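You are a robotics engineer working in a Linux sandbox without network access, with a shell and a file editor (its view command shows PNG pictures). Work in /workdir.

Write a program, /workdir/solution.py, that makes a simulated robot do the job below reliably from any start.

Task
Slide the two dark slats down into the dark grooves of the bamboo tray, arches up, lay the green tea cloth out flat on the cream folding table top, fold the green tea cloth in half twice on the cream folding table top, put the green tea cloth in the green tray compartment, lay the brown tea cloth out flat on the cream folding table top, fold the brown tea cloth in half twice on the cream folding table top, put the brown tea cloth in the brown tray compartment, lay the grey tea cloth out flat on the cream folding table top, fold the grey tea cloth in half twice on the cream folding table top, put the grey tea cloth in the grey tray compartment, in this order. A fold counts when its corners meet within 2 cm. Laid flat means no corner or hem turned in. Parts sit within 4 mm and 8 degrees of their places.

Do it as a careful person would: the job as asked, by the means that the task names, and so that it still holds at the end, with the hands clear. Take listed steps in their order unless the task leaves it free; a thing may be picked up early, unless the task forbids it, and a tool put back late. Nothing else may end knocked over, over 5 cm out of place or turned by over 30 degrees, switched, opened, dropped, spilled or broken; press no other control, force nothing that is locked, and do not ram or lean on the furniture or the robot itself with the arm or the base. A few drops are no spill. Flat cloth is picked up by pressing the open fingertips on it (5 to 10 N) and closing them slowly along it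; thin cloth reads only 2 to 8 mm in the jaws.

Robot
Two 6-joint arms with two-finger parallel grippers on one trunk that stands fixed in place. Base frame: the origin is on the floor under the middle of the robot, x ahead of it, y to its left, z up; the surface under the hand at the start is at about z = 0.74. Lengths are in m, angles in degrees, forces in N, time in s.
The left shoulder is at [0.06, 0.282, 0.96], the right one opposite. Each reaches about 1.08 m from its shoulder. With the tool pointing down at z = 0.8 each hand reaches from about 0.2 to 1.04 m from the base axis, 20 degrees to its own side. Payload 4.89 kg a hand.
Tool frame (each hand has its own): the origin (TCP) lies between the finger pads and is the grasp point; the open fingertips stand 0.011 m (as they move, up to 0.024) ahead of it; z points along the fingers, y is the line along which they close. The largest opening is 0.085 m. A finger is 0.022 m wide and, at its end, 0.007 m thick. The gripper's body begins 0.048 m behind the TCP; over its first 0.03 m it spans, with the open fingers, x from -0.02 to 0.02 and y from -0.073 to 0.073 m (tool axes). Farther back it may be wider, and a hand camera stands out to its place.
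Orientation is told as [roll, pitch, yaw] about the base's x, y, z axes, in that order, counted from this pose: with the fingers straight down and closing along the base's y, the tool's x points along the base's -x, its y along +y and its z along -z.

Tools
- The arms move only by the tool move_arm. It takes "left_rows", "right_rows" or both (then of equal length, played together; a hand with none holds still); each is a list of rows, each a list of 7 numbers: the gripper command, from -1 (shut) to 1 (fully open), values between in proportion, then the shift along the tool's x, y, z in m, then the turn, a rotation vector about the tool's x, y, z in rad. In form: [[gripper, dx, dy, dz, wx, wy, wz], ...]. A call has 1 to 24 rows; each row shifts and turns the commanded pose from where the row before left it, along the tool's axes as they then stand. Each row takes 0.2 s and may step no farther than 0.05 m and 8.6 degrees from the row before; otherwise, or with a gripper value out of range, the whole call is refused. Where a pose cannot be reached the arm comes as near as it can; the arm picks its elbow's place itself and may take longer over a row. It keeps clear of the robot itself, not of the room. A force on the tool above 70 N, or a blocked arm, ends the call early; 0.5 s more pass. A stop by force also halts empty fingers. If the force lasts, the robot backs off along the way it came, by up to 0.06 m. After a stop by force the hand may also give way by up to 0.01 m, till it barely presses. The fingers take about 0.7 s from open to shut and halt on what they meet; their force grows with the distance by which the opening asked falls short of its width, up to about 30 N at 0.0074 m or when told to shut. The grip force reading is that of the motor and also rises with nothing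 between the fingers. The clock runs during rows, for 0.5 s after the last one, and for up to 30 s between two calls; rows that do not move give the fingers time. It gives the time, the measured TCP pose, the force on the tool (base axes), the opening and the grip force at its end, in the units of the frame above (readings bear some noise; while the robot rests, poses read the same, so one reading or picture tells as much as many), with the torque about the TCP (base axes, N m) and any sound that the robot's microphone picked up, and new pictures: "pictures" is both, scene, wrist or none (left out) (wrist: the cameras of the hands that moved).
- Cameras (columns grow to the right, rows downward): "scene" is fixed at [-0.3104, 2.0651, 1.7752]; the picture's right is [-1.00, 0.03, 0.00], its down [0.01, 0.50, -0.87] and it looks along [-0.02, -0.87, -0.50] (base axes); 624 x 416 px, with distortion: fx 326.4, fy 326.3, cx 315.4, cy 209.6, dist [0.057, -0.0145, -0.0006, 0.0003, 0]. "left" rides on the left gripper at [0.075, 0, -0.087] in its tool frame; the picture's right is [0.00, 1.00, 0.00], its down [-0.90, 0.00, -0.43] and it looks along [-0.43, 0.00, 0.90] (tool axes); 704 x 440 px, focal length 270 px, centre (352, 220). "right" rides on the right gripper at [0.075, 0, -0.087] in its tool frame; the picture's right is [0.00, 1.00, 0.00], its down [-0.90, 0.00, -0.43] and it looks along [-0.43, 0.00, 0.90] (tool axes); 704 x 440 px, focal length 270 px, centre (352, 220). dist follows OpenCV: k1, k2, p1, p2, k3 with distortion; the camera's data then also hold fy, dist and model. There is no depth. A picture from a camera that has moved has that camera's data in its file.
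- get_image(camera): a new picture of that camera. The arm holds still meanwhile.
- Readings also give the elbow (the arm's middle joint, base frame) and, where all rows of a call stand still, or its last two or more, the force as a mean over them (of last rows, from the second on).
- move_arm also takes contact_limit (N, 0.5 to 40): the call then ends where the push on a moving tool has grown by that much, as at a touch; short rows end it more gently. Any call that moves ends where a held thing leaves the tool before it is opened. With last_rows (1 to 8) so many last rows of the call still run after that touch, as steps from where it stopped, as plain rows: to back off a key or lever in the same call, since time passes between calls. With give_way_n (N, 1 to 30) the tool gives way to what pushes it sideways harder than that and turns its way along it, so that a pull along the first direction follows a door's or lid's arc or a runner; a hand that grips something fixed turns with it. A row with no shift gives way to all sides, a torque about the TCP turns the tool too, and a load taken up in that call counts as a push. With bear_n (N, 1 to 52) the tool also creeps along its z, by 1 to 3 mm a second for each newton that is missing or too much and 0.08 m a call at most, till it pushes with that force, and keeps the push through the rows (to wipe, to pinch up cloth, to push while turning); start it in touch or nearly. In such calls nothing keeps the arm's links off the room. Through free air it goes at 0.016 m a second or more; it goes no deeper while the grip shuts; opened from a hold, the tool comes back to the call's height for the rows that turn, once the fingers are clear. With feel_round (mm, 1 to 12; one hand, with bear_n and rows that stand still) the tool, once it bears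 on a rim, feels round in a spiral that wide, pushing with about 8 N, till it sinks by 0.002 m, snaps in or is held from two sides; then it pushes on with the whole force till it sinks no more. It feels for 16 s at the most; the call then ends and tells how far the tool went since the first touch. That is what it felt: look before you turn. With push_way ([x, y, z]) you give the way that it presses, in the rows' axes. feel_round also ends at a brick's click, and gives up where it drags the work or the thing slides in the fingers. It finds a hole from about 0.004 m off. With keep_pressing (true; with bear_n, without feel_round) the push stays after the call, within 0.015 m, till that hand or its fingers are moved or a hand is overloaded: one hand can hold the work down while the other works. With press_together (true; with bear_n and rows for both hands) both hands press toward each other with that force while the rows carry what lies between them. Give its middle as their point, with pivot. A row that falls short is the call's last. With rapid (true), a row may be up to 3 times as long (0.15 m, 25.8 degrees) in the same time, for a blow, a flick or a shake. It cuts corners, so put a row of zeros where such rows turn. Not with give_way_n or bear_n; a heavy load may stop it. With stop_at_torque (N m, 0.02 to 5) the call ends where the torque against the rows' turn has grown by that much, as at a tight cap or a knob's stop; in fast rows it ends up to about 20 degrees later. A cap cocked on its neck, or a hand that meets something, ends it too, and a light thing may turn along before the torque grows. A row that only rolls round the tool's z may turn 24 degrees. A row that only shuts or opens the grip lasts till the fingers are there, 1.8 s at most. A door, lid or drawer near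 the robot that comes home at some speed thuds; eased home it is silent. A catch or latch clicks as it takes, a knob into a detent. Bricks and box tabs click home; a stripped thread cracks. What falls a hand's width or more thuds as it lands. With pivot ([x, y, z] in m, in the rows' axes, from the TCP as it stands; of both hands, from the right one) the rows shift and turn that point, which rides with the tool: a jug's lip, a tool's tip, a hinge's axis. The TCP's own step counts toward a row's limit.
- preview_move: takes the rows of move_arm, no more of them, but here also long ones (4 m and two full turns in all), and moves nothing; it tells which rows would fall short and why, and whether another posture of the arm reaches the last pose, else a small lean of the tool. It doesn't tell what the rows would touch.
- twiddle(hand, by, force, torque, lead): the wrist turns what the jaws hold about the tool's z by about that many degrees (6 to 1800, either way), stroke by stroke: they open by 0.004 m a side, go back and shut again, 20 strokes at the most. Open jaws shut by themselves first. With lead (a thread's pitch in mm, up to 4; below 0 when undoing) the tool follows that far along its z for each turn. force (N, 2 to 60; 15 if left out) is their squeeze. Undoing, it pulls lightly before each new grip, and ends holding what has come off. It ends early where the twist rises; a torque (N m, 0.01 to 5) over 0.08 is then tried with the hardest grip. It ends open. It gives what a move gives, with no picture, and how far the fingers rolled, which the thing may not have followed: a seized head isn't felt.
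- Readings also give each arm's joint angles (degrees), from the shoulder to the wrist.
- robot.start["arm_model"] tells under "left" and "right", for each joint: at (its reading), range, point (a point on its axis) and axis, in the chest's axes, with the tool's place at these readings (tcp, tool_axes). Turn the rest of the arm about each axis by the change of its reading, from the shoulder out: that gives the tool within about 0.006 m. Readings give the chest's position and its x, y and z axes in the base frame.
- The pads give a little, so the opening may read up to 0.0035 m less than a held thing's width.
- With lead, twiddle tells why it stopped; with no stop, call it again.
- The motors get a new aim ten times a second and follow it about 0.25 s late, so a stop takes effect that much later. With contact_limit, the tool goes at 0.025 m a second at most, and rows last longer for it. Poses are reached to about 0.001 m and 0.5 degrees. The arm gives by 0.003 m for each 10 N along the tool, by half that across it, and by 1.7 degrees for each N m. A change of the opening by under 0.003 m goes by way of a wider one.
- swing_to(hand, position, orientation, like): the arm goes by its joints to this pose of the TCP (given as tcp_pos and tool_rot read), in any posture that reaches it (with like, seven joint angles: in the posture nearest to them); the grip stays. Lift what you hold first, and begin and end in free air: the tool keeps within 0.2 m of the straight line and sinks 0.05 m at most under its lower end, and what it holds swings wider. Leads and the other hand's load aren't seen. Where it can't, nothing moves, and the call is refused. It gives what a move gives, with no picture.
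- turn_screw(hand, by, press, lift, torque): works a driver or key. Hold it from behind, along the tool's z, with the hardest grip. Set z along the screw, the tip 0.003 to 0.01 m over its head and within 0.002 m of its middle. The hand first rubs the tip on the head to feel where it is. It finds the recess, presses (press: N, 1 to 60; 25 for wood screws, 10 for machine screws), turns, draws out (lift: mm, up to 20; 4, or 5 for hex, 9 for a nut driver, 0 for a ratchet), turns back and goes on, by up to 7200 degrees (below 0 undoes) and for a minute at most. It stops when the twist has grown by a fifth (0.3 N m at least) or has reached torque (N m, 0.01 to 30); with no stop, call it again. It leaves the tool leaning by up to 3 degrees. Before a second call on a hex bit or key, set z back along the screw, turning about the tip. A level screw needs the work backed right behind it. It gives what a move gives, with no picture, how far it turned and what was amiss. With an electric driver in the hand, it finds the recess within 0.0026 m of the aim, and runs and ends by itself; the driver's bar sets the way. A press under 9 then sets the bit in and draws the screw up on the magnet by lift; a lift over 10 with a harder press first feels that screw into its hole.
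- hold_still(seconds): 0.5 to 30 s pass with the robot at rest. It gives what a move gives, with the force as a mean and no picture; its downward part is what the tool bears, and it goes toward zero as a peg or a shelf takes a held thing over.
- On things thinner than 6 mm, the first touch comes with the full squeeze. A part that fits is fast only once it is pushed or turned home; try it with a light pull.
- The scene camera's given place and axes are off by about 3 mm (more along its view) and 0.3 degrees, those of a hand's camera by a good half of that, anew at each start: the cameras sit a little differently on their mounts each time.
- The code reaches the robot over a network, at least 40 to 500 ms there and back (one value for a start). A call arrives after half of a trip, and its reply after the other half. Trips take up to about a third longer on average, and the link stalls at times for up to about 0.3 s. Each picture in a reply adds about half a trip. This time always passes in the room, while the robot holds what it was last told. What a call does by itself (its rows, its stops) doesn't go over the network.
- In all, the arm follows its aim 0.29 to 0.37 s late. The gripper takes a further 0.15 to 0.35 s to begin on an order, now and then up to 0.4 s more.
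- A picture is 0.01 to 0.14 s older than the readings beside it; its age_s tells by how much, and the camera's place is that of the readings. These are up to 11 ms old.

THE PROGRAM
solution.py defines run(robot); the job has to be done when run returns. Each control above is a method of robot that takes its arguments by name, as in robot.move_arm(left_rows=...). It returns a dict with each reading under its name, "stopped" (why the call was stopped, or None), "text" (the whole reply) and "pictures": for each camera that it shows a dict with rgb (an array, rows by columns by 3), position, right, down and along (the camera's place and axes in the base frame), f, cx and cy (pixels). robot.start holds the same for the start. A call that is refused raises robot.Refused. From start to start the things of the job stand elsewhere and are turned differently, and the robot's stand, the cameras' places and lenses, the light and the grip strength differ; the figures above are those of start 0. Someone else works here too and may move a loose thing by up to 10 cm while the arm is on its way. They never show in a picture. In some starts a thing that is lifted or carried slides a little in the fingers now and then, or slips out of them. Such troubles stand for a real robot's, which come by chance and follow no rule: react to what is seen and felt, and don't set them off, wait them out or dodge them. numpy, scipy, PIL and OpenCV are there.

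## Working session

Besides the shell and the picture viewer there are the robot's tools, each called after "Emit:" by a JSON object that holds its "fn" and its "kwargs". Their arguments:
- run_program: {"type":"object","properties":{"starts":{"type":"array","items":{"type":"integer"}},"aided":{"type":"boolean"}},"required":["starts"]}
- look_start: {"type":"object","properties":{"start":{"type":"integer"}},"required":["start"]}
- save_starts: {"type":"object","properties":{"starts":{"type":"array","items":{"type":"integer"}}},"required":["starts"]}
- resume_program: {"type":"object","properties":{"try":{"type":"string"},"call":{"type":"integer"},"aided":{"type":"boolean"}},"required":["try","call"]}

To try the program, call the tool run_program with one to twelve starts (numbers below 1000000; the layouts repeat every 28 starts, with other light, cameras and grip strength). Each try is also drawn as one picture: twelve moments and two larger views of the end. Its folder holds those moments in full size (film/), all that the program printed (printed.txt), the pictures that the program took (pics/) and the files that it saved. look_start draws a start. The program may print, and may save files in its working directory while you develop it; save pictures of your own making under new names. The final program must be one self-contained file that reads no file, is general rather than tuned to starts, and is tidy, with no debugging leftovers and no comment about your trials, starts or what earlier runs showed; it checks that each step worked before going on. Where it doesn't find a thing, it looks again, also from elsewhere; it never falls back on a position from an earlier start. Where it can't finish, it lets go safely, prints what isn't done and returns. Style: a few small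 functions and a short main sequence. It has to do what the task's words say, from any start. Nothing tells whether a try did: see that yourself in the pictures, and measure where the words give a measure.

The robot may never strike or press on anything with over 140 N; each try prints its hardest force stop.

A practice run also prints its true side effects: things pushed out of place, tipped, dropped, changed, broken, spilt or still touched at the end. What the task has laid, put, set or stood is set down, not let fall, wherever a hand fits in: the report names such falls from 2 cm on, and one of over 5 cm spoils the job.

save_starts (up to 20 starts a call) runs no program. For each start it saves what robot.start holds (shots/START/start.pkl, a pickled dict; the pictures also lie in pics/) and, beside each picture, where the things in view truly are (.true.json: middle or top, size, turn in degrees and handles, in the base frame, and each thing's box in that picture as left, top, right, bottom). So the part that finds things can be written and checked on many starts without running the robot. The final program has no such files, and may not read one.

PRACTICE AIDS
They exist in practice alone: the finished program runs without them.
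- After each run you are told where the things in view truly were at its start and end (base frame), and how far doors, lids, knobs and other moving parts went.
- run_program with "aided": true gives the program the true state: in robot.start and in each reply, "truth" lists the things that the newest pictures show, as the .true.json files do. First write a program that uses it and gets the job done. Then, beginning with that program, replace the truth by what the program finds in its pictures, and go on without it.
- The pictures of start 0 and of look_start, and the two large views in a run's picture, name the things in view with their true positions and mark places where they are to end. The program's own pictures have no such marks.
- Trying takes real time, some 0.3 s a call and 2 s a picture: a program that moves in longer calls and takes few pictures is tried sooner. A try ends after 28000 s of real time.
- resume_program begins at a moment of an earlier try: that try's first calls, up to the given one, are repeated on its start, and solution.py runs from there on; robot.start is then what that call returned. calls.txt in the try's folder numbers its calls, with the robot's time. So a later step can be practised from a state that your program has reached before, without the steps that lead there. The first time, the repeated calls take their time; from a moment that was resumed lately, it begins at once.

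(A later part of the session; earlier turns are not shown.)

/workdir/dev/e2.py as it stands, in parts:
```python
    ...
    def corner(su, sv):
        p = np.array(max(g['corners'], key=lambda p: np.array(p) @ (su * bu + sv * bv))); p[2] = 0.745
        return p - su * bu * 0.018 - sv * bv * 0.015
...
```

```bash
cd /workdir; d=$(ls -dt runs/* | head -1); grep -v joint $d/log.txt | cut -c1-150 | awk 'NR<=2 || NR>62 || $4>0.805' | head -70
```

```text
  #1 n4 1.6/2s  r [0.4993, -0.2992, 0.9989] e[-1  1 -1] w0.0851 F[-0.7, -0.2, 0.7]
  #2 n4 1.7/2s  l [0.6995, 0.4001, 1.0] e[0 0 0] w0.0852 F[0.3, 0.3, 0.4]
left 0.765 0 0.81 0.918 every row is in reach
left 0.765 0 0.815 0.923 every row is in reach
left 0.765 0 0.82 0.928 every row is in reach
left 0.765 20 0.81 0.996 every row is in reach
left 0.765 20 0.815 1.001 every row is in reach
left 0.765 20 0.82 1.006 every row is in reach
left 0.765 40 0.81 1.049 every row is in reach
left 0.765 40 0.815 1.054 every row is in reach
left 1.05 0 0.81 0.849 every row is in reach
left 1.05 0 0.815 0.855 every row is in reach
left 1.05 0 0.82 0.86 every row is in reach
left 1.05 40 0.81 1.024 every row is in reach
left 1.05 40 0.815 1.029 every row is in reach
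left 1.05 40 0.82 1.034 every row is in reach
left 1.05 70 0.81 1.077 every row is in reach
left 1.05 70 0.815 1.082 every row is in reach
right 0.765 0 0.81 0.918 every row is in reach
right 0.765 0 0.815 0.923 every row is in reach
right 0.765 0 0.82 0.928 every row is in reach
right 0.765 20 0.81 0.996 every row is in reach
right 0.765 20 0.815 1.001 every row is in reach
right 0.765 20 0.82 1.006 every row is in reach
right 0.765 40 0.81 1.049 every row is in reach
right 0.765 40 0.815 1.054 every row is in reach
right 1.05 0 0.81 0.849 every row is in reach
right 1.05 0 0.815 0.855 every row is in reach
right 1.05 0 0.82 0.86 every row is in reach
right 1.05 40 0.81 1.024 every row is in reach
right 1.05 40 0.815 1.029 every row is in reach
right 1.05 40 0.82 1.034 every row is in reach
right 1.05 70 0.81 1.077 every row is in reach
right 1.05 70 0.815 1.082 every row is in reach
  #3 n6 19.7/2s  l [0.7769, 0.283, 0.7753] e[-1  0  0] w0.0852 F[0.1, -0.4, 0.7]
  #4 n11 3.0/3s stopped in row 11 (left hand): the force on the tool changed by as much as was asked; the commanded pose now lies on the row's line, a
  #5 n1 1.6/1s  l [0.7775, 0.283, 0.7748] e[0 0 0] w0.0605 F[0.5, -0.2, 0.0]
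  #6 n11 2.5/3s stopped in row 8 (left hand): the force on the tool changed by as much as was asked; the commanded pose now lies on the row's line, as
0.06 [0.7785, 0.2828, 0.7589] [ 0.2 -0.3 -0.3]
  #7 n1 1.7/3s  l [0.7776, 0.2826, 0.7747] e[0 0 0] w0.0404 F[-0.2, -0.7, -0.2]
  #8 n11 2.2/2s stopped in row 7 (left hand): the force on the tool changed by as much as was asked; the commanded pose now lies on the row's line, as
0.04 [0.7775, 0.2825, 0.7623] [-0.3 -0.4  0.5]
  #9 n1 1.7/2s  l [0.7783, 0.2826, 0.775] e[0 0 0] w0.0203 F[0.3, -0.5, -0.4]
  #10 n11 2.0/3s stopped in row 6 (left hand): the force on the tool changed by as much as was asked; the commanded pose now lies on the row's line, a
0.02 [0.7783, 0.2826, 0.7642] [ 0.2 -0.4  1.8]
  #11 n1 1.7/2s  l [0.7768, 0.2835, 0.7744] e[-1  1 -1] w0.0 F[-0.6, -0.2, 0.4]
  #12 n11 2.0/2s stopped in row 6 (left hand): the force on the tool changed by as much as was asked; the commanded pose now lies on the row's line, a
0.0 [0.7774, 0.2831, 0.7637] [-0.1  0.8  0.8]
time_s: 41.4
left_tcp_pos: [0.7774, 0.2831, 0.7637]
left_tool_rot: [0.0, 0.1, 0.0]
left_ft_force: [-0.1, 0.8, 0.8]
left_ft_torque: [-0.01, -0.04, 0.0]
left_width: 0.0
left_finger_force: 21.5
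left_elbow: [0.3726, 0.413, 1.2493]
right_tcp_pos: [0.5, -0.2996, 0.9992]
right_tool_rot: [0.0, 0.0, 0.0]
right_ft_force: [0.1, -1.0, -0.3]
right_ft_torque: [0.0, 0.0, 0.0]
right_width: 0.0851
right_finger_force: 0.1
right_elbow: [0.0316, -0.4129, 1.3821]
chest position: [0.0, -0.0, 0.9599]
chest axes: [[1.0, 0.0, 0.0], [0.0, 1.0, 0.0], [0.0, 0.0, 1.0]]
stopped in row 6 (left hand): the force on the tool changed by as much as was asked; the commanded pose now lies on the row's line, as far along as th
```

```bash
cd /workdir
cat > dev/p0_motion.py <<'E'
import cv2
import numpy as np
from scipy import ndimage, optimize
from scipy.spatial.transform import Rotation

TABLE_Z = 0.74
UP = np.array([0., 0., 1.])
SHOULDER = {'left': np.array([0.06, 0.42, 0.96]), 'right': np.array([0.06, -0.42, 0.96])}
HAND_DOWN = np.diag([-1., 1., -1.])
TIP = 0.024                         # shut fingertips ahead of the TCP
OPEN = 0.085
ARM_SPAN = 0.805                    # shoulder to wrist, short of a straight elbow


class Trouble(Exception):
    """A step cannot be finished."""


# ---------------------------------------------------------------- geometry
# A pose is [x, y, z, yaw, lean x, lean y]: the place of the shut fingertips, the turn
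# of the hand about the vertical and the lean of the fingers from it, in degrees.

def heading(degrees):
    return np.array([np.cos(np.radians(degrees)), np.sin(np.radians(degrees))])


def bearing(v):
    return np.degrees(np.arctan2(v[1], v[0]))


def wrap(degrees, period=360):
    return (degrees + period / 2) % period - period / 2


def unit(v):
    return v / max(np.linalg.norm(v), 1e-9)


def dist(a, b):
    return np.linalg.norm(np.asarray(a)[:2] - np.asarray(b)[:2])


def pose(xy, height, yaw, lean=(0, 0)):
    return np.array([xy[0], xy[1], TABLE_Z + height, yaw, lean[0], lean[1]], float)


def raised(p, by):
    return p + [0, 0, by, 0, 0, 0]


def axes(p):
    lean = Rotation.from_rotvec([p[5], -p[4], 0], degrees=True)
    return (lean * Rotation.from_rotvec([0, 0, p[3]], degrees=True)).as_matrix() @ HAND_DOWN


def tcp(p):
    return p[:3] - TIP * axes(p)[:, 2]


def arm_plane(hand, p):
    """Direction of the arm's plane, and the wrist's distance from the shoulder."""
    z = axes(p)[:, 2]
    wrist = p[:3] - (0.242 + TIP) * z - SHOULDER[hand]
    offset = np.degrees(np.arcsin(min(1, 0.134 / np.hypot(*wrist[:2]))))
    azimuth = bearing(wrist) + (offset if hand == 'left' else -offset)
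    out = np.append(heading(azimuth), 0)
    wrist = wrist - 0.1 * unit(np.cross(z, np.cross(UP, out)))
    return azimuth, np.hypot(wrist @ out, wrist[2])


def reaches(hand, p):
    azimuth, span = arm_plane(hand, p)
    return span <= ARM_SPAN + 1e-3 and abs(p[3] - azimuth) < 172


def in_reach(hand, p):
    """The pose with the fingers leaning outward as far as the arm needs to get there."""
    p = np.array(p, float)
    out = unit(p[:2] - SHOULDER[hand][:2])
    while arm_plane(hand, p)[1] > ARM_SPAN:
        if p[4:] @ out < (35 if p[2] < TABLE_Z + 0.05 else 55):
            p[4:] += out
        else:
            p[:2] -= 0.002 * out
    azimuth = arm_plane(hand, p)[0]
    p[3] = np.clip(p[3], azimuth - 171, azimuth + 171)
    return p


# ---------------------------------------------------------------- arms

class Arms:
    """Turns poses into rows of move_arm and keeps the newest readings."""

    def __init__(self, robot):
        self.robot, self.reply = robot, robot.start
        self.aim = {hand: np.zeros(6) for hand in SHOULDER}
        self.aim = {hand: self.where(hand) for hand in SHOULDER}
        self.gap = {hand: self.width(hand) if self.width(hand) > 0.012 else 0. for hand in SHOULDER}
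        self.calls = 0  #dbg

    def where(self, hand):
        turn = Rotation.from_euler('xyz', self.reply[hand + '_tool_rot'], degrees=True)
        z = -turn.apply(UP)
        lean = unit(z[:2]) * np.degrees(np.arccos(np.clip(-z[2], -1, 1)))
        yaw = (Rotation.from_rotvec([-lean[1], lean[0], 0], degrees=True) * turn).as_rotvec(degrees=True)[2]
        yaw = self.aim[hand][3] + wrap(yaw - self.aim[hand][3])
        return np.r_[self.reply[hand + '_tcp_pos'] + TIP * z, yaw, lean]

    def force(self, hand):
        return np.array(self.reply[hand + '_ft_force'])

    def width(self, hand):
        return self.reply[hand + '_width']

    def picture(self, hand):
        self.calls += 1  #dbg
        return self.robot.get_image(camera=hand)['pictures'][hand]

    def play(self, paths, gaps=None, **options):
        """Runs one pose a row for each hand; gaps are the openings, one or one a row. False if stopped."""
        count = len(next(iter(paths.values())))
        gaps = {hand: np.broadcast_to((gaps or {}).get(hand, self.gap[hand]), count) for hand in paths}
        for first in range(0, count, 24):
            rows = {}
            for hand, path in paths.items():
                rows[hand + '_rows'] = []
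                for p, gap in zip(path[first:first + 24], gaps[hand][first:]):
                    was = axes(self.aim[hand]).T
                    row = np.r_[np.clip(2 * gap / OPEN - 1, -1, 1), was @ (tcp(p) - tcp(self.aim[hand])),
                                Rotation.from_matrix(was @ axes(p)).as_rotvec()]
                    rows[hand + '_rows'].append(row.tolist())
                    self.aim[hand], self.gap[hand] = np.array(p), gap
            t0, s0 = time.time(), self.reply['time_s']  #dbg
            self.reply = self.robot.move_arm(**rows, **options)
            log_call(self, paths, rows, t0, s0)  #dbg
            for hand in paths:
                off = np.linalg.norm(self.where(hand)[:3] - self.aim[hand][:3])
                free = np.linalg.norm(self.force(hand)) < 2.5
                if self.reply['stopped'] or 'bear_n' in options or off > (0.002 if free else 0.012):
                    self.aim[hand] = self.where(hand)
            if self.reply['stopped']:
                return False
        return True

    def move(self, ways, gaps=None, step=0.045, turn=8., **options):
        """Takes each hand through its list of poses, both in step."""
        paths = {hand: [self.aim[hand]] for hand in ways}
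        for goals in zip(*ways.values()):
            ends = {hand: (paths[hand][-1], in_reach(hand, goal)) for hand, goal in zip(ways, goals)}
            count = max(int(max(np.linalg.norm(tcp(b) - tcp(a)) / step, np.linalg.norm(b[3:] - a[3:]) / turn)) + 1
                        for a, b in ends.values())
            for hand, (a, b) in ends.items():
                paths[hand] += [in_reach(hand, a + (b - a) * k / count) for k in range(1, count + 1)]
        limit = (0.14, 24) if options.get('rapid') else (0.048, 8.3)
        rows = {hand: [] for hand in ways}
        for k in range(1, len(next(iter(paths.values())))):
            parts = max(int(max(np.linalg.norm(tcp(p[k]) - tcp(p[k - 1])) / limit[0],
                                np.linalg.norm(p[k][3:] - p[k - 1][3:]) / limit[1])) + 1 for p in paths.values())
            for hand, p in paths.items():
                rows[hand] += list(np.linspace(p[k - 1], p[k], parts + 1)[1:])
        return self.play(rows, gaps, **options)

    def travel(self, goals, gaps=None, clear=0.11):
        """Brings empty hands to their poses, over everything that stands on the table."""
        ways = {}
        for hand, goal in goals.items():
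            here = self.aim[hand]
            ways[hand] = [raised(p, max(0, TABLE_Z + clear - p[2])) for p in (here, goal)]
        if any(self.aim[hand][2] < TABLE_Z + clear - 0.005 for hand in goals):
            self.move({hand: way[:1] for hand, way in ways.items()})
        return self.move({hand: way[1:] for hand, way in ways.items()}, gaps, step=0.07, turn=17, rapid=True)

    def grip(self, hands, gap):
        self.play({hand: [self.aim[hand]] for hand in hands}, {hand: gap for hand in hands})
E
cat > dev/p1_view.py <<'E'


# ---------------------------------------------------------------- pictures

CAMERA_PLACE = np.array([0.075, 0, -0.087])
OWN_FINGERS = np.array([[0, 440], [0, 385], [70, 335], [165, 322], [190, 305], [226, 248], [266, 248], [266, 300],
                        [240, 365], [250, 400], [280, 372], [424, 372], [454, 400], [464, 365], [438, 300],
                        [438, 248], [478, 248], [514, 305], [539, 322], [634, 335], [704, 385], [704, 440]])


def project(pic, points):
    rel = points - pic['position']
    depth = np.maximum(rel @ pic['along'], 1e-3)
    return np.stack([pic['cx'] + pic['f'] * (rel @ pic['right']) / depth,
                     pic['cy'] + pic['f'] * (rel @ pic['down']) / depth], -1) - 0.5


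def viewpoint(hand, xy, height, yaw, tilt=-10):
    """The pose from which the camera, that high, has xy in the middle of the picture's free part."""
    p = pose((0, 0), 0, yaw, tilt * heading(yaw))
    camera = np.append(xy - height * np.tan(np.radians(tilt + 10)) * heading(yaw), TABLE_Z + height)
    p[:3] = camera - axes(p) @ (CAMERA_PLACE - TIP * UP)
    while arm_plane(hand, p)[1] > ARM_SPAN:
        p[:2] -= 0.005 * unit(p[:2] - SHOULDER[hand][:2])
    return p


def hidden(pic, arms, hand):
    """The pixels that the hand's own open fingers and the other hand cover."""
    mask = cv2.fillPoly(np.zeros(pic['rgb'].shape[:2], np.uint8), [OWN_FINGERS], 1)
    other = 'left' if hand == 'right' else 'right'
    p, half = arms.where(other), arms.width(other) / 2
    blocks = [((-0.014, 0.014), (-half - 0.012, half + 0.012), (-0.04, 0.002)),
              ((-0.022, 0.022), (-0.075, 0.075), (-0.11, -0.045)),
              ((-0.06, 0.06), (-0.07, 0.07), (-0.34, -0.11)),
              ((0.03, 0.105), (-0.03, 0.03), (-0.16, -0.095))]
    for block in blocks:
        corners = p[:3] + np.stack(np.meshgrid(*block), -1).reshape(-1, 3) @ axes(p).T
        corners = corners[(corners - pic['position']) @ pic['along'] > 0.02]
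        if len(corners) > 2:
            cv2.fillConvexPoly(mask, cv2.convexHull(project(pic, corners).astype(np.int32)), 1)
    return mask


class Plan:
    """A picture redrawn as a map of a level plane, with the base's x to the right and y downward."""

    def __init__(self, pic, covered, centre, half, height=0.002, cell=0.001):
        self.origin, self.cell = np.asarray(centre)[:2] - half, cell
        steps = np.arange(int(2 * half / cell)) * cell
        self.xy = self.origin + np.stack(np.meshgrid(steps, steps), -1)
        pixels = project(pic, np.dstack([self.xy, np.full(self.xy.shape[:2], TABLE_Z + height)])).astype(np.float32)
        self.rgb = cv2.remap(np.asarray(pic['rgb'], np.float32), pixels, None, cv2.INTER_LINEAR)
        self.seen = cv2.remap(1 - covered, pixels, None, cv2.INTER_NEAREST) > 0

    def at(self, layer, xy):
        cells = (np.asarray(xy) - self.origin) / self.cell
        return ndimage.map_coordinates(layer, [cells[..., 1].ravel(), cells[..., 0].ravel()],
                                       order=1).reshape(cells.shape[:-1])

    def outline(self, mask):
        contours = cv2.findContours(mask.astype(np.uint8), cv2.RETR_EXTERNAL, cv2.CHAIN_APPROX_NONE)[0]
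        return self.origin + max(contours, key=cv2.contourArea)[:, 0] * self.cell


class Box:
    """A level rectangle: its middle, the bearing of its first side and its two sizes."""

    def __init__(self, centre, angle, size):
        self.centre, self.angle, self.size = np.array(centre[:2], float), angle, np.array(size, float)
        self.axes = np.array([heading(angle), heading(angle + 90)])

    def place(self, *local):
        return self.centre + np.array(local) @ self.axes

    def local(self, xy):
        return (xy - self.centre) @ self.axes.T

    def holds(self, xy, margin=0.):
        return np.all(np.abs(self.local(xy)) < self.size / 2 + margin, -1)


def box_round(points, angle):
    """The smallest box round the points, with its first side within 45 degrees of the angle."""
    angle += wrap(cv2.minAreaRect((points * 1000).astype(np.float32))[2] - angle, 90)
    frame = Box((0, 0), angle, (0, 0))
    low, high = frame.local(points).min(0), frame.local(points).max(0)
    return Box(frame.place(*(low + high) / 2), angle, high - low)


def disc(radius):
    return cv2.getStructuringElement(cv2.MORPH_ELLIPSE, (2 * radius + 1, 2 * radius + 1))


def largest(mask):
    labels, count = ndimage.label(mask)
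    return labels == 1 + np.argmax(np.bincount(labels.ravel())[1:]) if count else mask > 0
E
cat > dev/p3_clothsee.py <<'E'


# ---------------------------------------------------------------- seeing cloth

SIDE = 0.26                         # of a tea cloth
STRIPE = 0.02                       # from a hem to the stripe along it


class Corner:
    """A tip of a cloth's outline; score tells how much it looks like a corner of the cloth itself."""

    def __init__(self, xy, inward, score, handed):
        self.xy, self.inward, self.score, self.handed = xy, inward, score, handed


class Cloth:
    """What one picture shows of the cloth that lies on the free part of the table."""

    def __init__(self, plan, free):
        self.plan, self.free = plan, free & plan.seen
        light = np.log(cv2.GaussianBlur(plan.rgb, (0, 0), 0.7) + 3)
        level = light.mean(2)
        bright = self.free & (level > np.percentile(level[self.free], 60))
        shade = light - np.median(light[bright], 0)
        dark = -shade.mean(2)
        tint = np.linalg.norm(shade + dark[..., None], axis=2)
        self.dyed = (np.clip((dark + 2 * tint - 0.35) / 0.4, 0, 1) * self.free).astype(np.float32)
        solid = cv2.morphologyEx((self.dyed > 0.5).astype(np.uint8), cv2.MORPH_OPEN, disc(1))
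        self.mask = ndimage.binary_fill_holes(largest(cv2.morphologyEx(solid, cv2.MORPH_CLOSE, disc(7))))
        self.area = self.mask.sum() * plan.cell ** 2
        self.outline = plan.outline(self.mask) if self.area > 0.002 else None

    def corner_at(self, xy, inward):
        """Fits the picture of a corner, with its stripe, near that place and bearing."""
        run = np.arange(0.006, 0.036, 0.004)
        lines = [[(a, b) for a in run for b in (0.005, 0.011, STRIPE + 0.009, STRIPE + 0.014)],
                 [(a, STRIPE) for a in run],
                 [(a, -0.005) for a in run] + [(-0.005, a) for a in run] + [(-0.003, -0.003)]]
        shifts = np.stack(np.meshgrid(*[np.arange(-0.006, 0.0061, 0.002)] * 2), -1).reshape(-1, 1, 2)
        best = Corner(xy, inward, 0, 1)
        for handed in (1, -1):
            for angle in inward + np.arange(-18, 19, 6):
                edges = np.array([heading(angle - 45 * handed), heading(angle + 45 * handed)])
                body, stripe, outside = (self.plan.at(self.dyed, xy + shifts + np.array(line) @ edges).mean(1)
                                         for line in lines)
                score = body ** 2 * (1 - outside) ** 2 * (1 - stripe)
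                if score.max() > best.score:
                    best = Corner(xy + shifts[score.argmax(), 0], angle, score.max(), handed)
        return best

    def corners(self):
        """The tips of the outline that lie in plain view, the likeliest corners first."""
        back, ahead = (np.roll(self.outline, k, 0) - self.outline for k in (18, -18))
        angle = (np.degrees(np.arctan2(*back.T[::-1]) - np.arctan2(*ahead.T[::-1]))) % 360
        angle = 360 - angle
        in_view = ndimage.binary_erosion(self.free, disc(3)).astype(np.float32)
        tips = np.flatnonzero((angle < 135) & (angle == ndimage.minimum_filter1d(angle, 25, mode='wrap'))
                              & (self.plan.at(in_view, self.outline) > 0.5))
        found = [self.corner_at(self.outline[k], bearing(unit(back[k]) + unit(ahead[k]))) for k in tips]
        return sorted(found, key=lambda corner: -corner.score)
E
cat > dev/dbg.py <<'E'
import os, re, sys, time, pickle
np.set_printoptions(precision=3, suppress=True, linewidth=200)
_LOG = [None, 0]
def START(): return int(re.search(r'start(\d+)', os.getcwd()).group(1))
def log(*a):
    if _LOG[0] is None: _LOG[0] = open('log.txt', 'w', buffering=1)
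    print(*[round(float(x), 3) if isinstance(x, (float, np.floating)) else x for x in a], file=_LOG[0])
def log_call(s, paths, rows, t0, s0):
    s.calls += 1
    m = f"  #{s.calls} t{s.reply['time_s']:.0f} n{len(list(rows.values())[0])} {s.reply['time_s']-s0:.1f}/{time.time()-t0:.0f}s"
    for h in paths:
        w = s.where(h); e = np.round((w[:3] - s.aim[h][:3]) * 1000).astype(int)
        m += f" {h[0].upper()} {w[0]:.3f} {w[1]:.3f} h{w[2]-TABLE_Z:.3f} y{w[3]:.0f} l{np.hypot(*w[4:]):.0f}" + (f" e{e}" if abs(e).max() > 2 else '') + f" w{s.width(h)*1000:.1f}"
        if np.linalg.norm(s.force(h)) > 2: m += f" F{s.force(h)}"
    if s.reply['stopped']: m += ' STOP ' + s.reply['stopped'][11:100]
    log(m)
def keep(tag, **data):
    _LOG[1] += 1
    for v in data.values():
        if isinstance(v, dict) and 'rgb' in v: pass
    pickle.dump(data, open(f'k{_LOG[1]:03d}_{tag}.pkl', 'wb'))
    return f'k{_LOG[1]:03d}_{tag}'
def draw(name, cloth, marks=(), corners=()):
    pl = cloth.plan; im = pl.rgb * (190 / np.percentile(pl.rgb[cloth.free], 80)); im[~cloth.free] *= 0.6
    im = np.ascontiguousarray(np.clip(im, 0, 255).astype(np.uint8)[..., ::-1])
    P = lambda xy: tuple(int(v) for v in np.round((np.array(xy)[:2] - pl.origin) / pl.cell))
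    if cloth.outline is not None:
        for p in cloth.outline[::4]: im[P(p)[1], P(p)[0]] = (0, 255, 255)
    for c in corners:
        col = (0, 0, 255) if c.score > 0.45 else (255, 0, 0)
        cv2.line(im, P(c.xy), P(c.xy + 0.02 * heading(c.inward)), col, 1)
        cv2.putText(im, f'{c.score:.2f}'[1:], P(c.xy - 0.022 * heading(c.inward) + [-0.014, 0.005]), 0, 0.55, col, 2)
    for m in marks: cv2.circle(im, P(m), 4, (255, 0, 255), 2)
    cv2.imwrite(name + '.jpg', im)
def truth(reply, name): return [x for x in reply['truth'] if x['name'] == name]
E
cat > dev/e4.py <<'E'


class Job:
    def __init__(s, robot):
        s.arms = Arms(robot); st = robot.start
        t = truth(st, 'cream folding table top')[0]; s.table = Box(t['top'], 45, t['size'])
        s.heaps = {c: np.array(truth(st, c + ' tea cloth')[0]['centre'][:2]) for c in ('green', 'brown', 'grey')}
        s.goal = {c: np.array(truth(st, c + ' tray compartment')[0]['top'][:2]) for c in s.heaps}
        a = bearing(s.heaps['green'] - s.heaps['grey']) - 91
        s.basket = Box(s.heaps['brown'] + 0.0055 * heading(a + 90), a, (0.155, 0.52))
        front = s.table.size[1] / 2 - 0.018
        u = -0.4
        while any(s.basket.holds(s.table.place(u, v), 0.015) for v in np.linspace(front, front - SIDE, 12)): u += 0.003
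        while not any(s.basket.holds(s.table.place(u, v), 0.018) for v in np.linspace(front, front - SIDE, 12)): u -= 0.003
        u = max(k for k in np.arange(-0.45, 0.1, 0.003) if any(s.basket.holds(s.table.place(k, v), 0.018) for v in np.linspace(front, front - SIDE, 12)))
        s.spot = Box(s.table.place(u + SIDE / 2, front - SIDE / 2), 45, (SIDE, SIDE))

    def see(s, tag, xy=None, height=0.42):
        xy = s.spot.centre if xy is None else xy
        s.arms.travel({'left': viewpoint('left', xy, height, -45)}, {'left': OPEN})
        pic = s.arms.picture('left'); cov = hidden(pic, s.arms, 'left')
        plan = Plan(pic, cov, xy, 0.3)
        free = s.table.holds(plan.xy, -0.003) & ~s.basket.holds(plan.xy, 0.004) & (s.basket.local(plan.xy)[..., 0] > 0) & (s.table.local(plan.xy)[..., 0] < 0.33)
        cloth = Cloth(plan, free); cloth.found = cloth.corners() if cloth.outline is not None else []
        cloth.name = keep(tag, pic=pic, cov=np.packbits(cov), xy=xy, table=vars(s.table), basket=vars(s.basket))
        draw(cloth.name, cloth, (), cloth.found); log(cloth.name, 'area', cloth.area / SIDE ** 2, [round(c.score, 2) for c in cloth.found])
        return cloth

    def pinch_pose(s, hand, xy, across, near=None):
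        best = None; near = s.arms.aim[hand][3] if near is None else near
        for dev in (0, 15, -15, 30, -30, 45, -45, 60, -60, 75, -75, 90):
            for yaw in wrap(across + 90 + dev, 180) + np.array([-180, 0, 180]):
                for tilt in (0, -5, 5, -10, 10, -15, 15, -20, 20, -25, 25, -30, 30, -35):
                    p = pose(xy, 0.011 * abs(np.sin(np.radians(tilt))), yaw, tilt * heading(yaw))
                    if reaches(hand, raised(p, 0.01)):
                        cost = abs(dev) + abs(tilt) + 0.05 * abs(yaw - near) + (40 if tilt > 20 and hand == 'right' else 0)
                        if best is None or cost < best[0]: best = cost, p
                        break
        return None if best is None else best[1]

    def pinch(s, goals, gap=0.035, force=6):
        A = s.arms; gaps = {h: gap for h in goals}
        A.travel(goals, gaps, clear=0.08)
        A.move({h: [raised(p, 0.03), raised(p, 0.004)] for h, p in goals.items()}, step=0.03)
        widths = np.r_[gap, np.linspace(gap, 0, 6), 0, 0]
        A.play({h: [A.aim[h] + [0, 0, 0, 0.1 * (k % 2), 0, 0] for k in range(len(widths))] for h in goals}, {h: widths for h in goals}, bear_n=force)
        A.move({h: [raised(A.aim[h], 0.02)] for h in goals})
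        return all(A.width(h) > 0.0008 for h in goals)

    def drag(s, hand, start, end, length, yaw):
        A = s.arms
        up = A.aim[hand].copy(); up[2] = TABLE_Z + length + 0.04
        A.move({hand: [up, pose(start, length + 0.03, yaw)]})
        A.move({hand: [pose(start + 0.15 * (end - start), length - 0.01, yaw), pose(start + 0.8 * (end - start), 0.07, yaw), pose(end, 0.02, yaw)]}, step=0.035)

    def stretch(s, mid, along, height, yaws):
        A = s.arms
        now = dist(A.aim['left'], A.aim['right']); span = min(now, 0.19)
        at = lambda d: {'left': pose(mid + along * d / 2, height, yaws[0]), 'right': pose(mid - along * d / 2, height, yaws[1], 25 * along)}
        c = (A.aim['left'][:2] + A.aim['right'][:2]) / 2
        up = {h: np.r_[A.aim[h][:2], TABLE_Z + 0.15, A.aim[h][3:]] for h in SHOULDER}
        A.move({h: [up[h], at(span)[h]] for h in SHOULDER})
        A.move({h: [at(0.38)[h]] for h in SHOULDER}, step=0.005, contact_limit=3)
        d = dist(A.where('left'), A.where('right')); log('span', d)
        return d

    def lay(s, start, end, along, span, length, yaws, low=0.012):
        A = s.arms; way = unit(end - start)
        at = lambda m, z: {'left': pose(m + along * span / 2, z, yaws[0]), 'right': pose(m - along * span / 2, z, yaws[1], 20 * along)}
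        steps = [at(start, length + 0.025)]
        A.move({h: [p[h] for p in steps] for h in SHOULDER})
        steps = [at(start + 0.035 * way, length - 0.01), at(start + 0.55 * (end - start), 0.55 * length), at(end - 0.03 * way, 0.04), at(end, low)]
        A.move({h: [p[h] for p in steps] for h in SHOULDER}, step=0.03)


def run(robot):
    J = Job(robot); A = J.arms; st = START(); S = J.spot
    colour = ('green', 'brown', 'grey')[st % 3]; gap = (0.03, 0.04)[st // 3 % 2]; inset = 0.022
    log(colour, gap, time.ctime())
    RY = -128
    A.travel({'left': viewpoint('left', S.place(0.1, 0.05), 0.42, -45)}, {'left': OPEN})
    p = in_reach('right', pose(J.heaps[colour], 0.012, J.basket.angle - 180))
    A.travel({'right': p}, {'right': 0.05}); A.move({'right': [p]}, step=0.03); A.grip(['right'], 0)
    J.drag('right', S.place(-0.07, 0.07), S.place(-0.07, -0.14), 0.2, RY)
    A.grip(['right'], 0.06); A.travel({'right': pose(S.place(-0.33, -0.05), 0.2, RY)})
    c = J.see('out')
    good = [k for k in c.found if k.score > 0.4] or c.found[:1]
    ok = [k for k in good if J.pinch_pose('right', k.xy + inset * heading(k.inward), k.inward) is not None]
    if not ok:
        k = good[0]
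        J.pinch({'left': J.pinch_pose('left', k.xy + inset * heading(k.inward), k.inward)}, gap)
        J.drag('left', S.place(0.13, 0.05), S.place(-0.115, -0.1), 0.34, A.aim['left'][3])
        A.grip(['left'], 0.05)
        c = J.see('relaid')
        ok = [k for k in c.found if J.pinch_pose('right', k.xy + inset * heading(k.inward), k.inward) is not None]
    k = ok[0]
    A.travel({'left': pose(S.place(0.2, 0.12), 0.25, -45)})
    J.pinch({'right': J.pinch_pose('right', k.xy + inset * heading(k.inward), k.inward)}, gap)
    J.drag('right', S.place(-0.07, 0.09), S.place(-0.08, -0.24), 0.34, RY)
    for it in range(4):
        c = J.see('held'); a = A.where('right')[:2]
        far = [k for k in c.found if dist(k.xy, a) > 0.13]
        adj = [k for k in far if k.score > 0.4 and dist(k.xy, a) < SIDE + 0.005]
        if adj:
            k = adj[0]; xy = k.xy + inset * heading(k.inward); across = k.inward
        else:
            o = c.outline; i = np.argmax(np.linalg.norm(o - a, axis=1))
            j = max((i + 65) % len(o), (i - 65) % len(o), key=lambda j: dist(o[j], a))
            across = bearing(o[(j + 10) % len(o)] - o[j - 10]) - 90
            xy = o[j] + 0.012 * heading(across)
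        draw(c.name, c, [xy], c.found)
        if not J.pinch({'left': J.pinch_pose('left', xy, across)}, gap): continue
        yaws = (45, -128)
        d = J.stretch(S.place(-0.03, 0.0), S.axes[0], 0.30, yaws)
        if d < SIDE - 0.005 and adj:
            J.lay(S.place(0, -0.16), S.place(0, 0.115), S.axes[0], d - 0.004, 0.25, yaws)
            A.grip(SHOULDER, 0.04)
            A.travel({'right': pose(S.place(-0.33, 0), 0.2, RY), 'left': pose(S.place(0.1, 0.1), 0.2, 0)})
            break
        al = heading(45 + 30); way = heading(45 + 30 - 90)
        end = S.place(-0.11, -0.14) + al * d / 2
        J.lay(end - 0.21 * way, end, al, d - 0.006, 0.21, (75, -105), low=0.02)
        A.grip(['left'], 0.05)
    else:
        return
    c = J.see('flat')
    if c.area < 0.85 * SIDE ** 2: return
    B = box_round(c.outline, 45); log('box', B.size, B.angle)
    span = B.size[0] - 0.03
    J.pinch({h: J.pinch_pose(h, B.place(sg * span / 2, 0), B.angle + 90, near) for h, sg, near in (('left', 1, 45), ('right', -1, RY))}, 0.04)
    A.move({h: [raised(A.aim[h], 0.13)] for h in SHOULDER}, step=0.03)
    J.lay(S.place(0, -0.05), S.place(0, 0.1), S.axes[0], span, 0.13, (45, RY))
    A.grip(SHOULDER, 0.04)
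    A.travel({'right': pose(S.place(-0.33, 0), 0.2, RY), 'left': pose(S.place(0.1, 0.1), 0.2, 0)})
    c = J.see('half', height=0.33)
    B = box_round(c.outline, 45); log('box', B.size, B.angle)
    J.pinch({'left': J.pinch_pose('left', B.centre, B.angle, -45)}, (0.04, 0.06)[st // 6 % 2])
    J.drag('left', B.place(0.06, 0), B.place(-0.09, 0), 0.12, -45)
    A.grip(['left'], 0.04)
    c = J.see('quarter', height=0.3)
    B = box_round(c.outline, 45); log('box', B.size, B.angle)
    log(time.ctime())
E
cat > build.sh <<'E'
#!/bin/bash
# build.sh tail.py : debug build
cat dev/p[0-9]*.py dev/dbg.py "$@" > solution.py && python3 -m py_compile solution.py
E
chmod +x build.sh; ./build.sh dev/e4.py
cat > fake.py <<'E'
"""kinematic stand-in for the robot: checks row limits and code paths offline"""
import pickle,json,sys,os,numpy as np
from scipy.spatial.transform import Rotation as Rot
R0=np.diag([-1.,1,-1])
class Fake:
    class Refused(Exception): pass
    def __init__(s,st,pic=None):
        s.start=pickle.load(open(f'/workdir/shots/{st}/start.pkl','rb')); s.r=dict(s.start); s.pic=pic
        T={}
        for c in ['scene','left','right']:
            for x in json.load(open(f'/workdir/shots/{st}/pics/000_{c}.true.json'))['things']: T[(x['name'],tuple(x.get('centre',x.get('top'))))]=x
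        s.start['truth']=list(T.values())
    def move_arm(s,**k):
        r=dict(s.r)
        for h in('left','right'):
            rows=k.get(h+'_rows')
            if not rows: continue
            assert len(rows)<=24
            p=np.array(r[h+'_tcp_pos']); R=Rot.from_euler('xyz',r[h+'_tool_rot'],degrees=True).as_matrix()@R0
            f=3 if k.get('rapid') else 1
            for w in rows:
                assert np.linalg.norm(w[1:4])<=0.05*f and np.degrees(np.linalg.norm(w[4:]))<=8.6*f and abs(w[0])<=1,w
                p=p+R@w[1:4]; R=R@Rot.from_rotvec(w[4:]).as_matrix()
            r[h+'_tcp_pos']=list(p); r[h+'_tool_rot']=list(Rot.from_matrix(R@R0).as_euler('xyz',degrees=True)); r[h+'_width']=max(0.002,(w[0]+1)*0.0425)
            n=len(rows)
        r['time_s']+=0.2*n+0.9; r['stopped']=None; s.r=r; return r
    def get_image(s,camera):
        import cv2
        p=np.array(s.r[camera+'_tcp_pos']); R=Rot.from_euler('xyz',s.r[camera+'_tool_rot'],degrees=True).as_matrix()@R0
        pic=dict(position=p+R@[0.075,0,-0.087],right=R@[0,1,0],down=R@[-0.903,0,-0.43],along=R@[-0.43,0,0.903],f=270.5,cx=352,cy=220)
        pic['rgb']=s.pic(pic); return {'pictures':{camera:pic}}
E
mkdir -p /tmp/start5 && cd /tmp/start5 && python3 - <<'E'
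import sys; sys.path.insert(0,'/workdir')
import fake, solution as S, numpy as np, cv2
def pic(p):
    im=np.full((440,704,3),160,np.uint8); B=S.Box([0.86,0.33],45,(0.25,0.25))
    q=lambda pts:S.project(p,np.array([[*B.place(*x),0.742] for x in pts])).astype(np.int32)
    cv2.fillPoly(im,[q([(-.125,-.125),(-.125,.125),(.125,.125),(.125,-.125)])],(60,100,60))
    for v in np.linspace(-.105,.105,5): cv2.fillPoly(im,[q([(-.125,v-.003),(-.125,v+.003),(.125,v+.003),(.125,v-.003)])],(160,160,160))
    return im
S.run(fake.Fake(5,pic))
E
cat log.txt | cut -c1-150 | head -40
```

```text
Still running in the background as job /tmp/bash_jobs.1000/2b274f70de03 (pid 1499).
```

```bash
kill -- -$(cat /tmp/bash_jobs.1000/2b274f70de03/pid); cd /workdir; sed -i '/while any(s.basket.holds/d; /while not any(s.basket.holds/d' dev/e4.py; ./build.sh dev/e4.py; cat > /workdir/faketest.py <<'E'
import sys; sys.path.insert(0,'/workdir')
import fake, solution as S, numpy as np, cv2
def pic(p):
    im=np.full((440,704,3),160,np.uint8); B=S.Box([0.86,0.33],45,(0.25,0.25))
    q=lambda pts:S.project(p,np.array([[*B.place(*x),0.742] for x in pts])).astype(np.int32)
    cv2.fillPoly(im,[q([(-.125,-.125),(-.125,.125),(.125,.125),(.125,-.125)])],(60,100,60))
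    for v in np.linspace(-.105,.105,5): cv2.fillPoly(im,[q([(-.125,v-.003),(-.125,v+.003),(.125,v+.003),(.125,v-.003)])],(160,160,160))
    return im
S.run(fake.Fake(5,pic))
E
cd /tmp/start5; time timeout 60 python3 /workdir/faketest.py; cut -c1-150 log.txt | head -24
```

```text
grey 0.04 Mon Dec 21 18:32:29 2026
  #1 t2 n6 2.1/0s L 0.857 0.406 h0.298 y-45 l10 w85.0
  #2 t5 n9 2.7/0s R 0.936 -0.073 h0.110 y-141 l9 w50.0
  #3 t7 n4 1.7/0s R 0.936 -0.073 h0.012 y-141 l7 w50.0
  #4 t8 n1 1.1/0s R 0.936 -0.073 h0.012 y-141 l7 w2.0
  #5 t12 n16 4.1/0s R 0.799 0.336 h0.230 y-128 l43 w2.0
  #6 t15 n10 2.9/0s R 0.924 0.172 h0.020 y-128 l35 w2.0
  #7 t16 n1 1.1/0s R 0.924 0.172 h0.020 y-128 l35 w60.0
  #8 t17 n2 1.3/0s R 0.924 0.172 h0.110 y-128 l35 w60.0
  #9 t19 n4 1.7/0s R 0.700 0.068 h0.200 y-128 l0 w60.0
  #10 t20 n2 1.3/0s L 0.847 0.310 h0.298 y-45 l10 w85.0
k001_out area 0.0 []
numpy/_core/fromnumeric.py:3860: RuntimeWarning: Mean of empty slice.
  return _methods._mean(a, axis=axis, dtype=dtype,
numpy/_core/_methods.py:136: RuntimeWarning: invalid value encountered in divide
  ret = um.true_divide(
Traceback (most recent call last):
  File "/workdir/faketest.py", line 9, in <module>
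    S.run(fake.Fake(5,pic))
    ~~~~~^^^^^^^^^^^^^^^^^^
  File "/workdir/solution.py", line 455, in run
    k = good[0]
        ~~~~^^^
IndexError: list index out of range

real	0m1.155s
user	0m0.938s
sys	0m0.326s
```

```bash
cd /tmp/start5; python3 - <<'E'
import sys,pickle; sys.path.insert(0,'/workdir')
import solution as S, numpy as np
d=pickle.load(open('k001_out.pkl','rb')); cov=np.unpackbits(d['cov']).reshape(440,704); print(cov.mean(), d['pic']['position'], d['xy'], d['table'], d['basket'])
pl=S.Plan(d['pic'],cov,d['xy'],0.3); print(pl.seen.mean(), pl.rgb.mean(), (d['pic']['rgb'][...,0]<100).mean())
E
```

```text
0.26577995867768595 [0.809 0.349 1.16 ] [0.898 0.336] {'centre': array([1.028, 0.188]), 'angle': 45, 'size': array([1.259, 0.69 ]), 'axes': array([[ 0.707,  0.707],
       [-0.707,  0.707]])} {'centre': array([0.822, 0.059]), 'angle': np.float64(39.04047606556048), 'size': array([0.155, 0.52 ]), 'axes': array([[ 0.777,  0.63 ],
       [-0.63 ,  0.777]])}
0.836925 134.44897 0.07416709710743802
```

```bash
cd /tmp/start5; python3 - <<'E'
import sys,pickle; sys.path.insert(0,'/workdir')
import solution as S, numpy as np
d=pickle.load(open('k001_out.pkl','rb')); cov=np.unpackbits(d['cov']).reshape(440,704)
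pl=S.Plan(d['pic'],cov,d['xy'],0.3); 
t=S.Box(d['table']['centre'],45,d['table']['size'])
print(t.holds(pl.xy).mean())
c=S.Cloth(pl,t.holds(pl.xy)); print(c.area,c.dyed.mean())
E
```

```text
0.7882083333333333
0.0 nan
numpy/_core/fromnumeric.py:3860: RuntimeWarning: Mean of empty slice.
  return _methods._mean(a, axis=axis, dtype=dtype,
numpy/_core/_methods.py:136: RuntimeWarning: invalid value encountered in divide
  ret = um.true_divide(
```

```bash
cd /workdir; sed -i 's/level > np.percentile/level >= np.percentile/' dev/p3_clothsee.py; sed -i "s/A.travel({'left': viewpoint('left', S.place(0.1, 0.05), 0.42, -45)}, {'left': OPEN})/A.travel({'left': pose(S.place(0.15, 0.3), 0.3, -45)}, {'left': OPEN})/; s/A.travel({'left': pose(S.place(0.2, 0.12), 0.25, -45)})/A.travel({'left': pose(S.place(0.15, 0.3), 0.3, -45)})/" dev/e4.py; ./build.sh dev/e4.py; cd /tmp/start5; time timeout 60 python3 /workdir/faketest.py; cut -c1-150 log.txt | tail -n +11 | head -40
```

```text
  #10 t21 n6 2.1/0s L 0.847 0.310 h0.298 y-45 l10 w85.0
k001_out area 0.897 [np.float32(1.0), np.float32(0.52)]
  #12 t23 n6 2.1/0s L 0.792 0.655 h0.300 y-45 l0 w85.0
  #13 t28 n18 4.5/0s R 0.856 0.174 h0.080 y171 l30 w40.0
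  #14 t29 n3 1.5/0s R 0.856 0.174 h0.009 y171 l30 w40.0
  #15 t32 n9 2.7/0s R 0.856 0.174 h0.009 y171 l30 w2.0
  #16 t33 n1 1.1/0s R 0.856 0.174 h0.029 y171 l30 w2.0
  #17 t39 n24 5.7/0s R 0.826 0.249 h0.376 y45 l46 w2.0
  #18 t44 n22 5.3/0s R 0.785 0.351 h0.370 y-128 l55 w2.0
  #19 t48 n15 3.9/0s R 0.976 0.091 h0.020 y-128 l35 w2.0
  #20 t50 n6 2.1/0s L 0.847 0.310 h0.298 y-45 l10 w85.0
k002_held area 0.897 [np.float32(1.0), np.float32(0.52)]
  #22 t52 n4 1.7/0s L 0.856 0.174 h0.080 y-9 l0 w40.0
  #23 t53 n3 1.5/0s L 0.856 0.174 h0.004 y-9 l0 w40.0
  #24 t56 n9 2.7/0s L 0.856 0.174 h0.004 y-9 l0 w2.0
  #25 t57 n1 1.1/0s L 0.856 0.174 h0.024 y-9 l0 w2.0
  #26 t60 n10 2.9/0s L 0.928 0.367 h0.300 y45 l6 w2.0 R 0.825 0.264 h0.300 y-128 l39 w2.0
  #27 t66 n23 5.5/0s L 1.011 0.450 h0.300 y45 l22 w2.0 R 0.742 0.181 h0.300 y-128 l25 w2.0
span 0.38
  #28 t68 n6 2.1/0s L 0.814 0.578 h0.235 y75 l0 w2.0 R 0.717 0.217 h0.235 y-105 l20 w2.0
  #29 t71 n12 3.3/0s L 1.017 0.524 h0.020 y75 l11 w2.0 R 0.920 0.163 h0.020 y-105 l35 w2.0
  #30 t72 n1 1.1/0s L 1.017 0.524 h0.020 y75 l11 w50.0
  #31 t73 n2 1.3/0s L 1.017 0.524 h0.110 y75 l14 w50.0
  #32 t76 n8 2.5/0s L 0.847 0.310 h0.298 y-45 l10 w85.0
k003_held area 0.897 [np.float32(0.52)]
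  #34 t78 n4 1.7/0s L 0.708 0.324 h0.080 y-6 l0 w40.0
  #35 t79 n3 1.5/0s L 0.708 0.324 h0.004 y-6 l0 w40.0
  #36 t82 n9 2.7/0s L 0.708 0.324 h0.004 y-6 l0 w2.0
  #37 t83 n1 1.1/0s L 0.708 0.324 h0.024 y-6 l0 w2.0
  #38 t86 n10 2.9/0s L 0.944 0.382 h0.300 y45 l9 w2.0 R 0.810 0.248 h0.300 y-128 l33 w2.0
  #39 t90 n19 4.7/0s L 1.011 0.450 h0.300 y45 l22 w2.0 R 0.742 0.181 h0.300 y-128 l25 w2.0
span 0.38
  #40 t92 n6 2.1/0s L 0.814 0.578 h0.235 y75 l0 w2.0 R 0.717 0.217 h0.235 y-105 l20 w2.0
  #41 t96 n12 3.3/0s L 1.017 0.524 h0.020 y75 l11 w2.0 R 0.920 0.163 h0.020 y-105 l35 w2.0
  #42 t97 n1 1.1/0s L 1.017 0.524 h0.020 y75 l11 w50.0
  #43 t98 n2 1.3/0s L 1.017 0.524 h0.110 y75 l14 w50.0
  #44 t101 n8 2.5/0s L 0.847 0.310 h0.298 y-45 l10 w85.0
k004_held area 0.897 [np.float32(0.52)]
  #46 t102 n4 1.7/0s L 0.708 0.324 h0.080 y-6 l0 w40.0
  #47 t104 n3 1.5/0s L 0.708 0.324 h0.004 y-6 l0 w40.0
real	0m3.183s
user	0m2.411s
sys	0m0.994s
```

```bash
cd /workdir; sed -i 's/0.05 \* abs(yaw - near)/0.12 * abs(yaw - near)/' dev/e4.py; ./build.sh dev/e4.py
```

```text
(no output)
```

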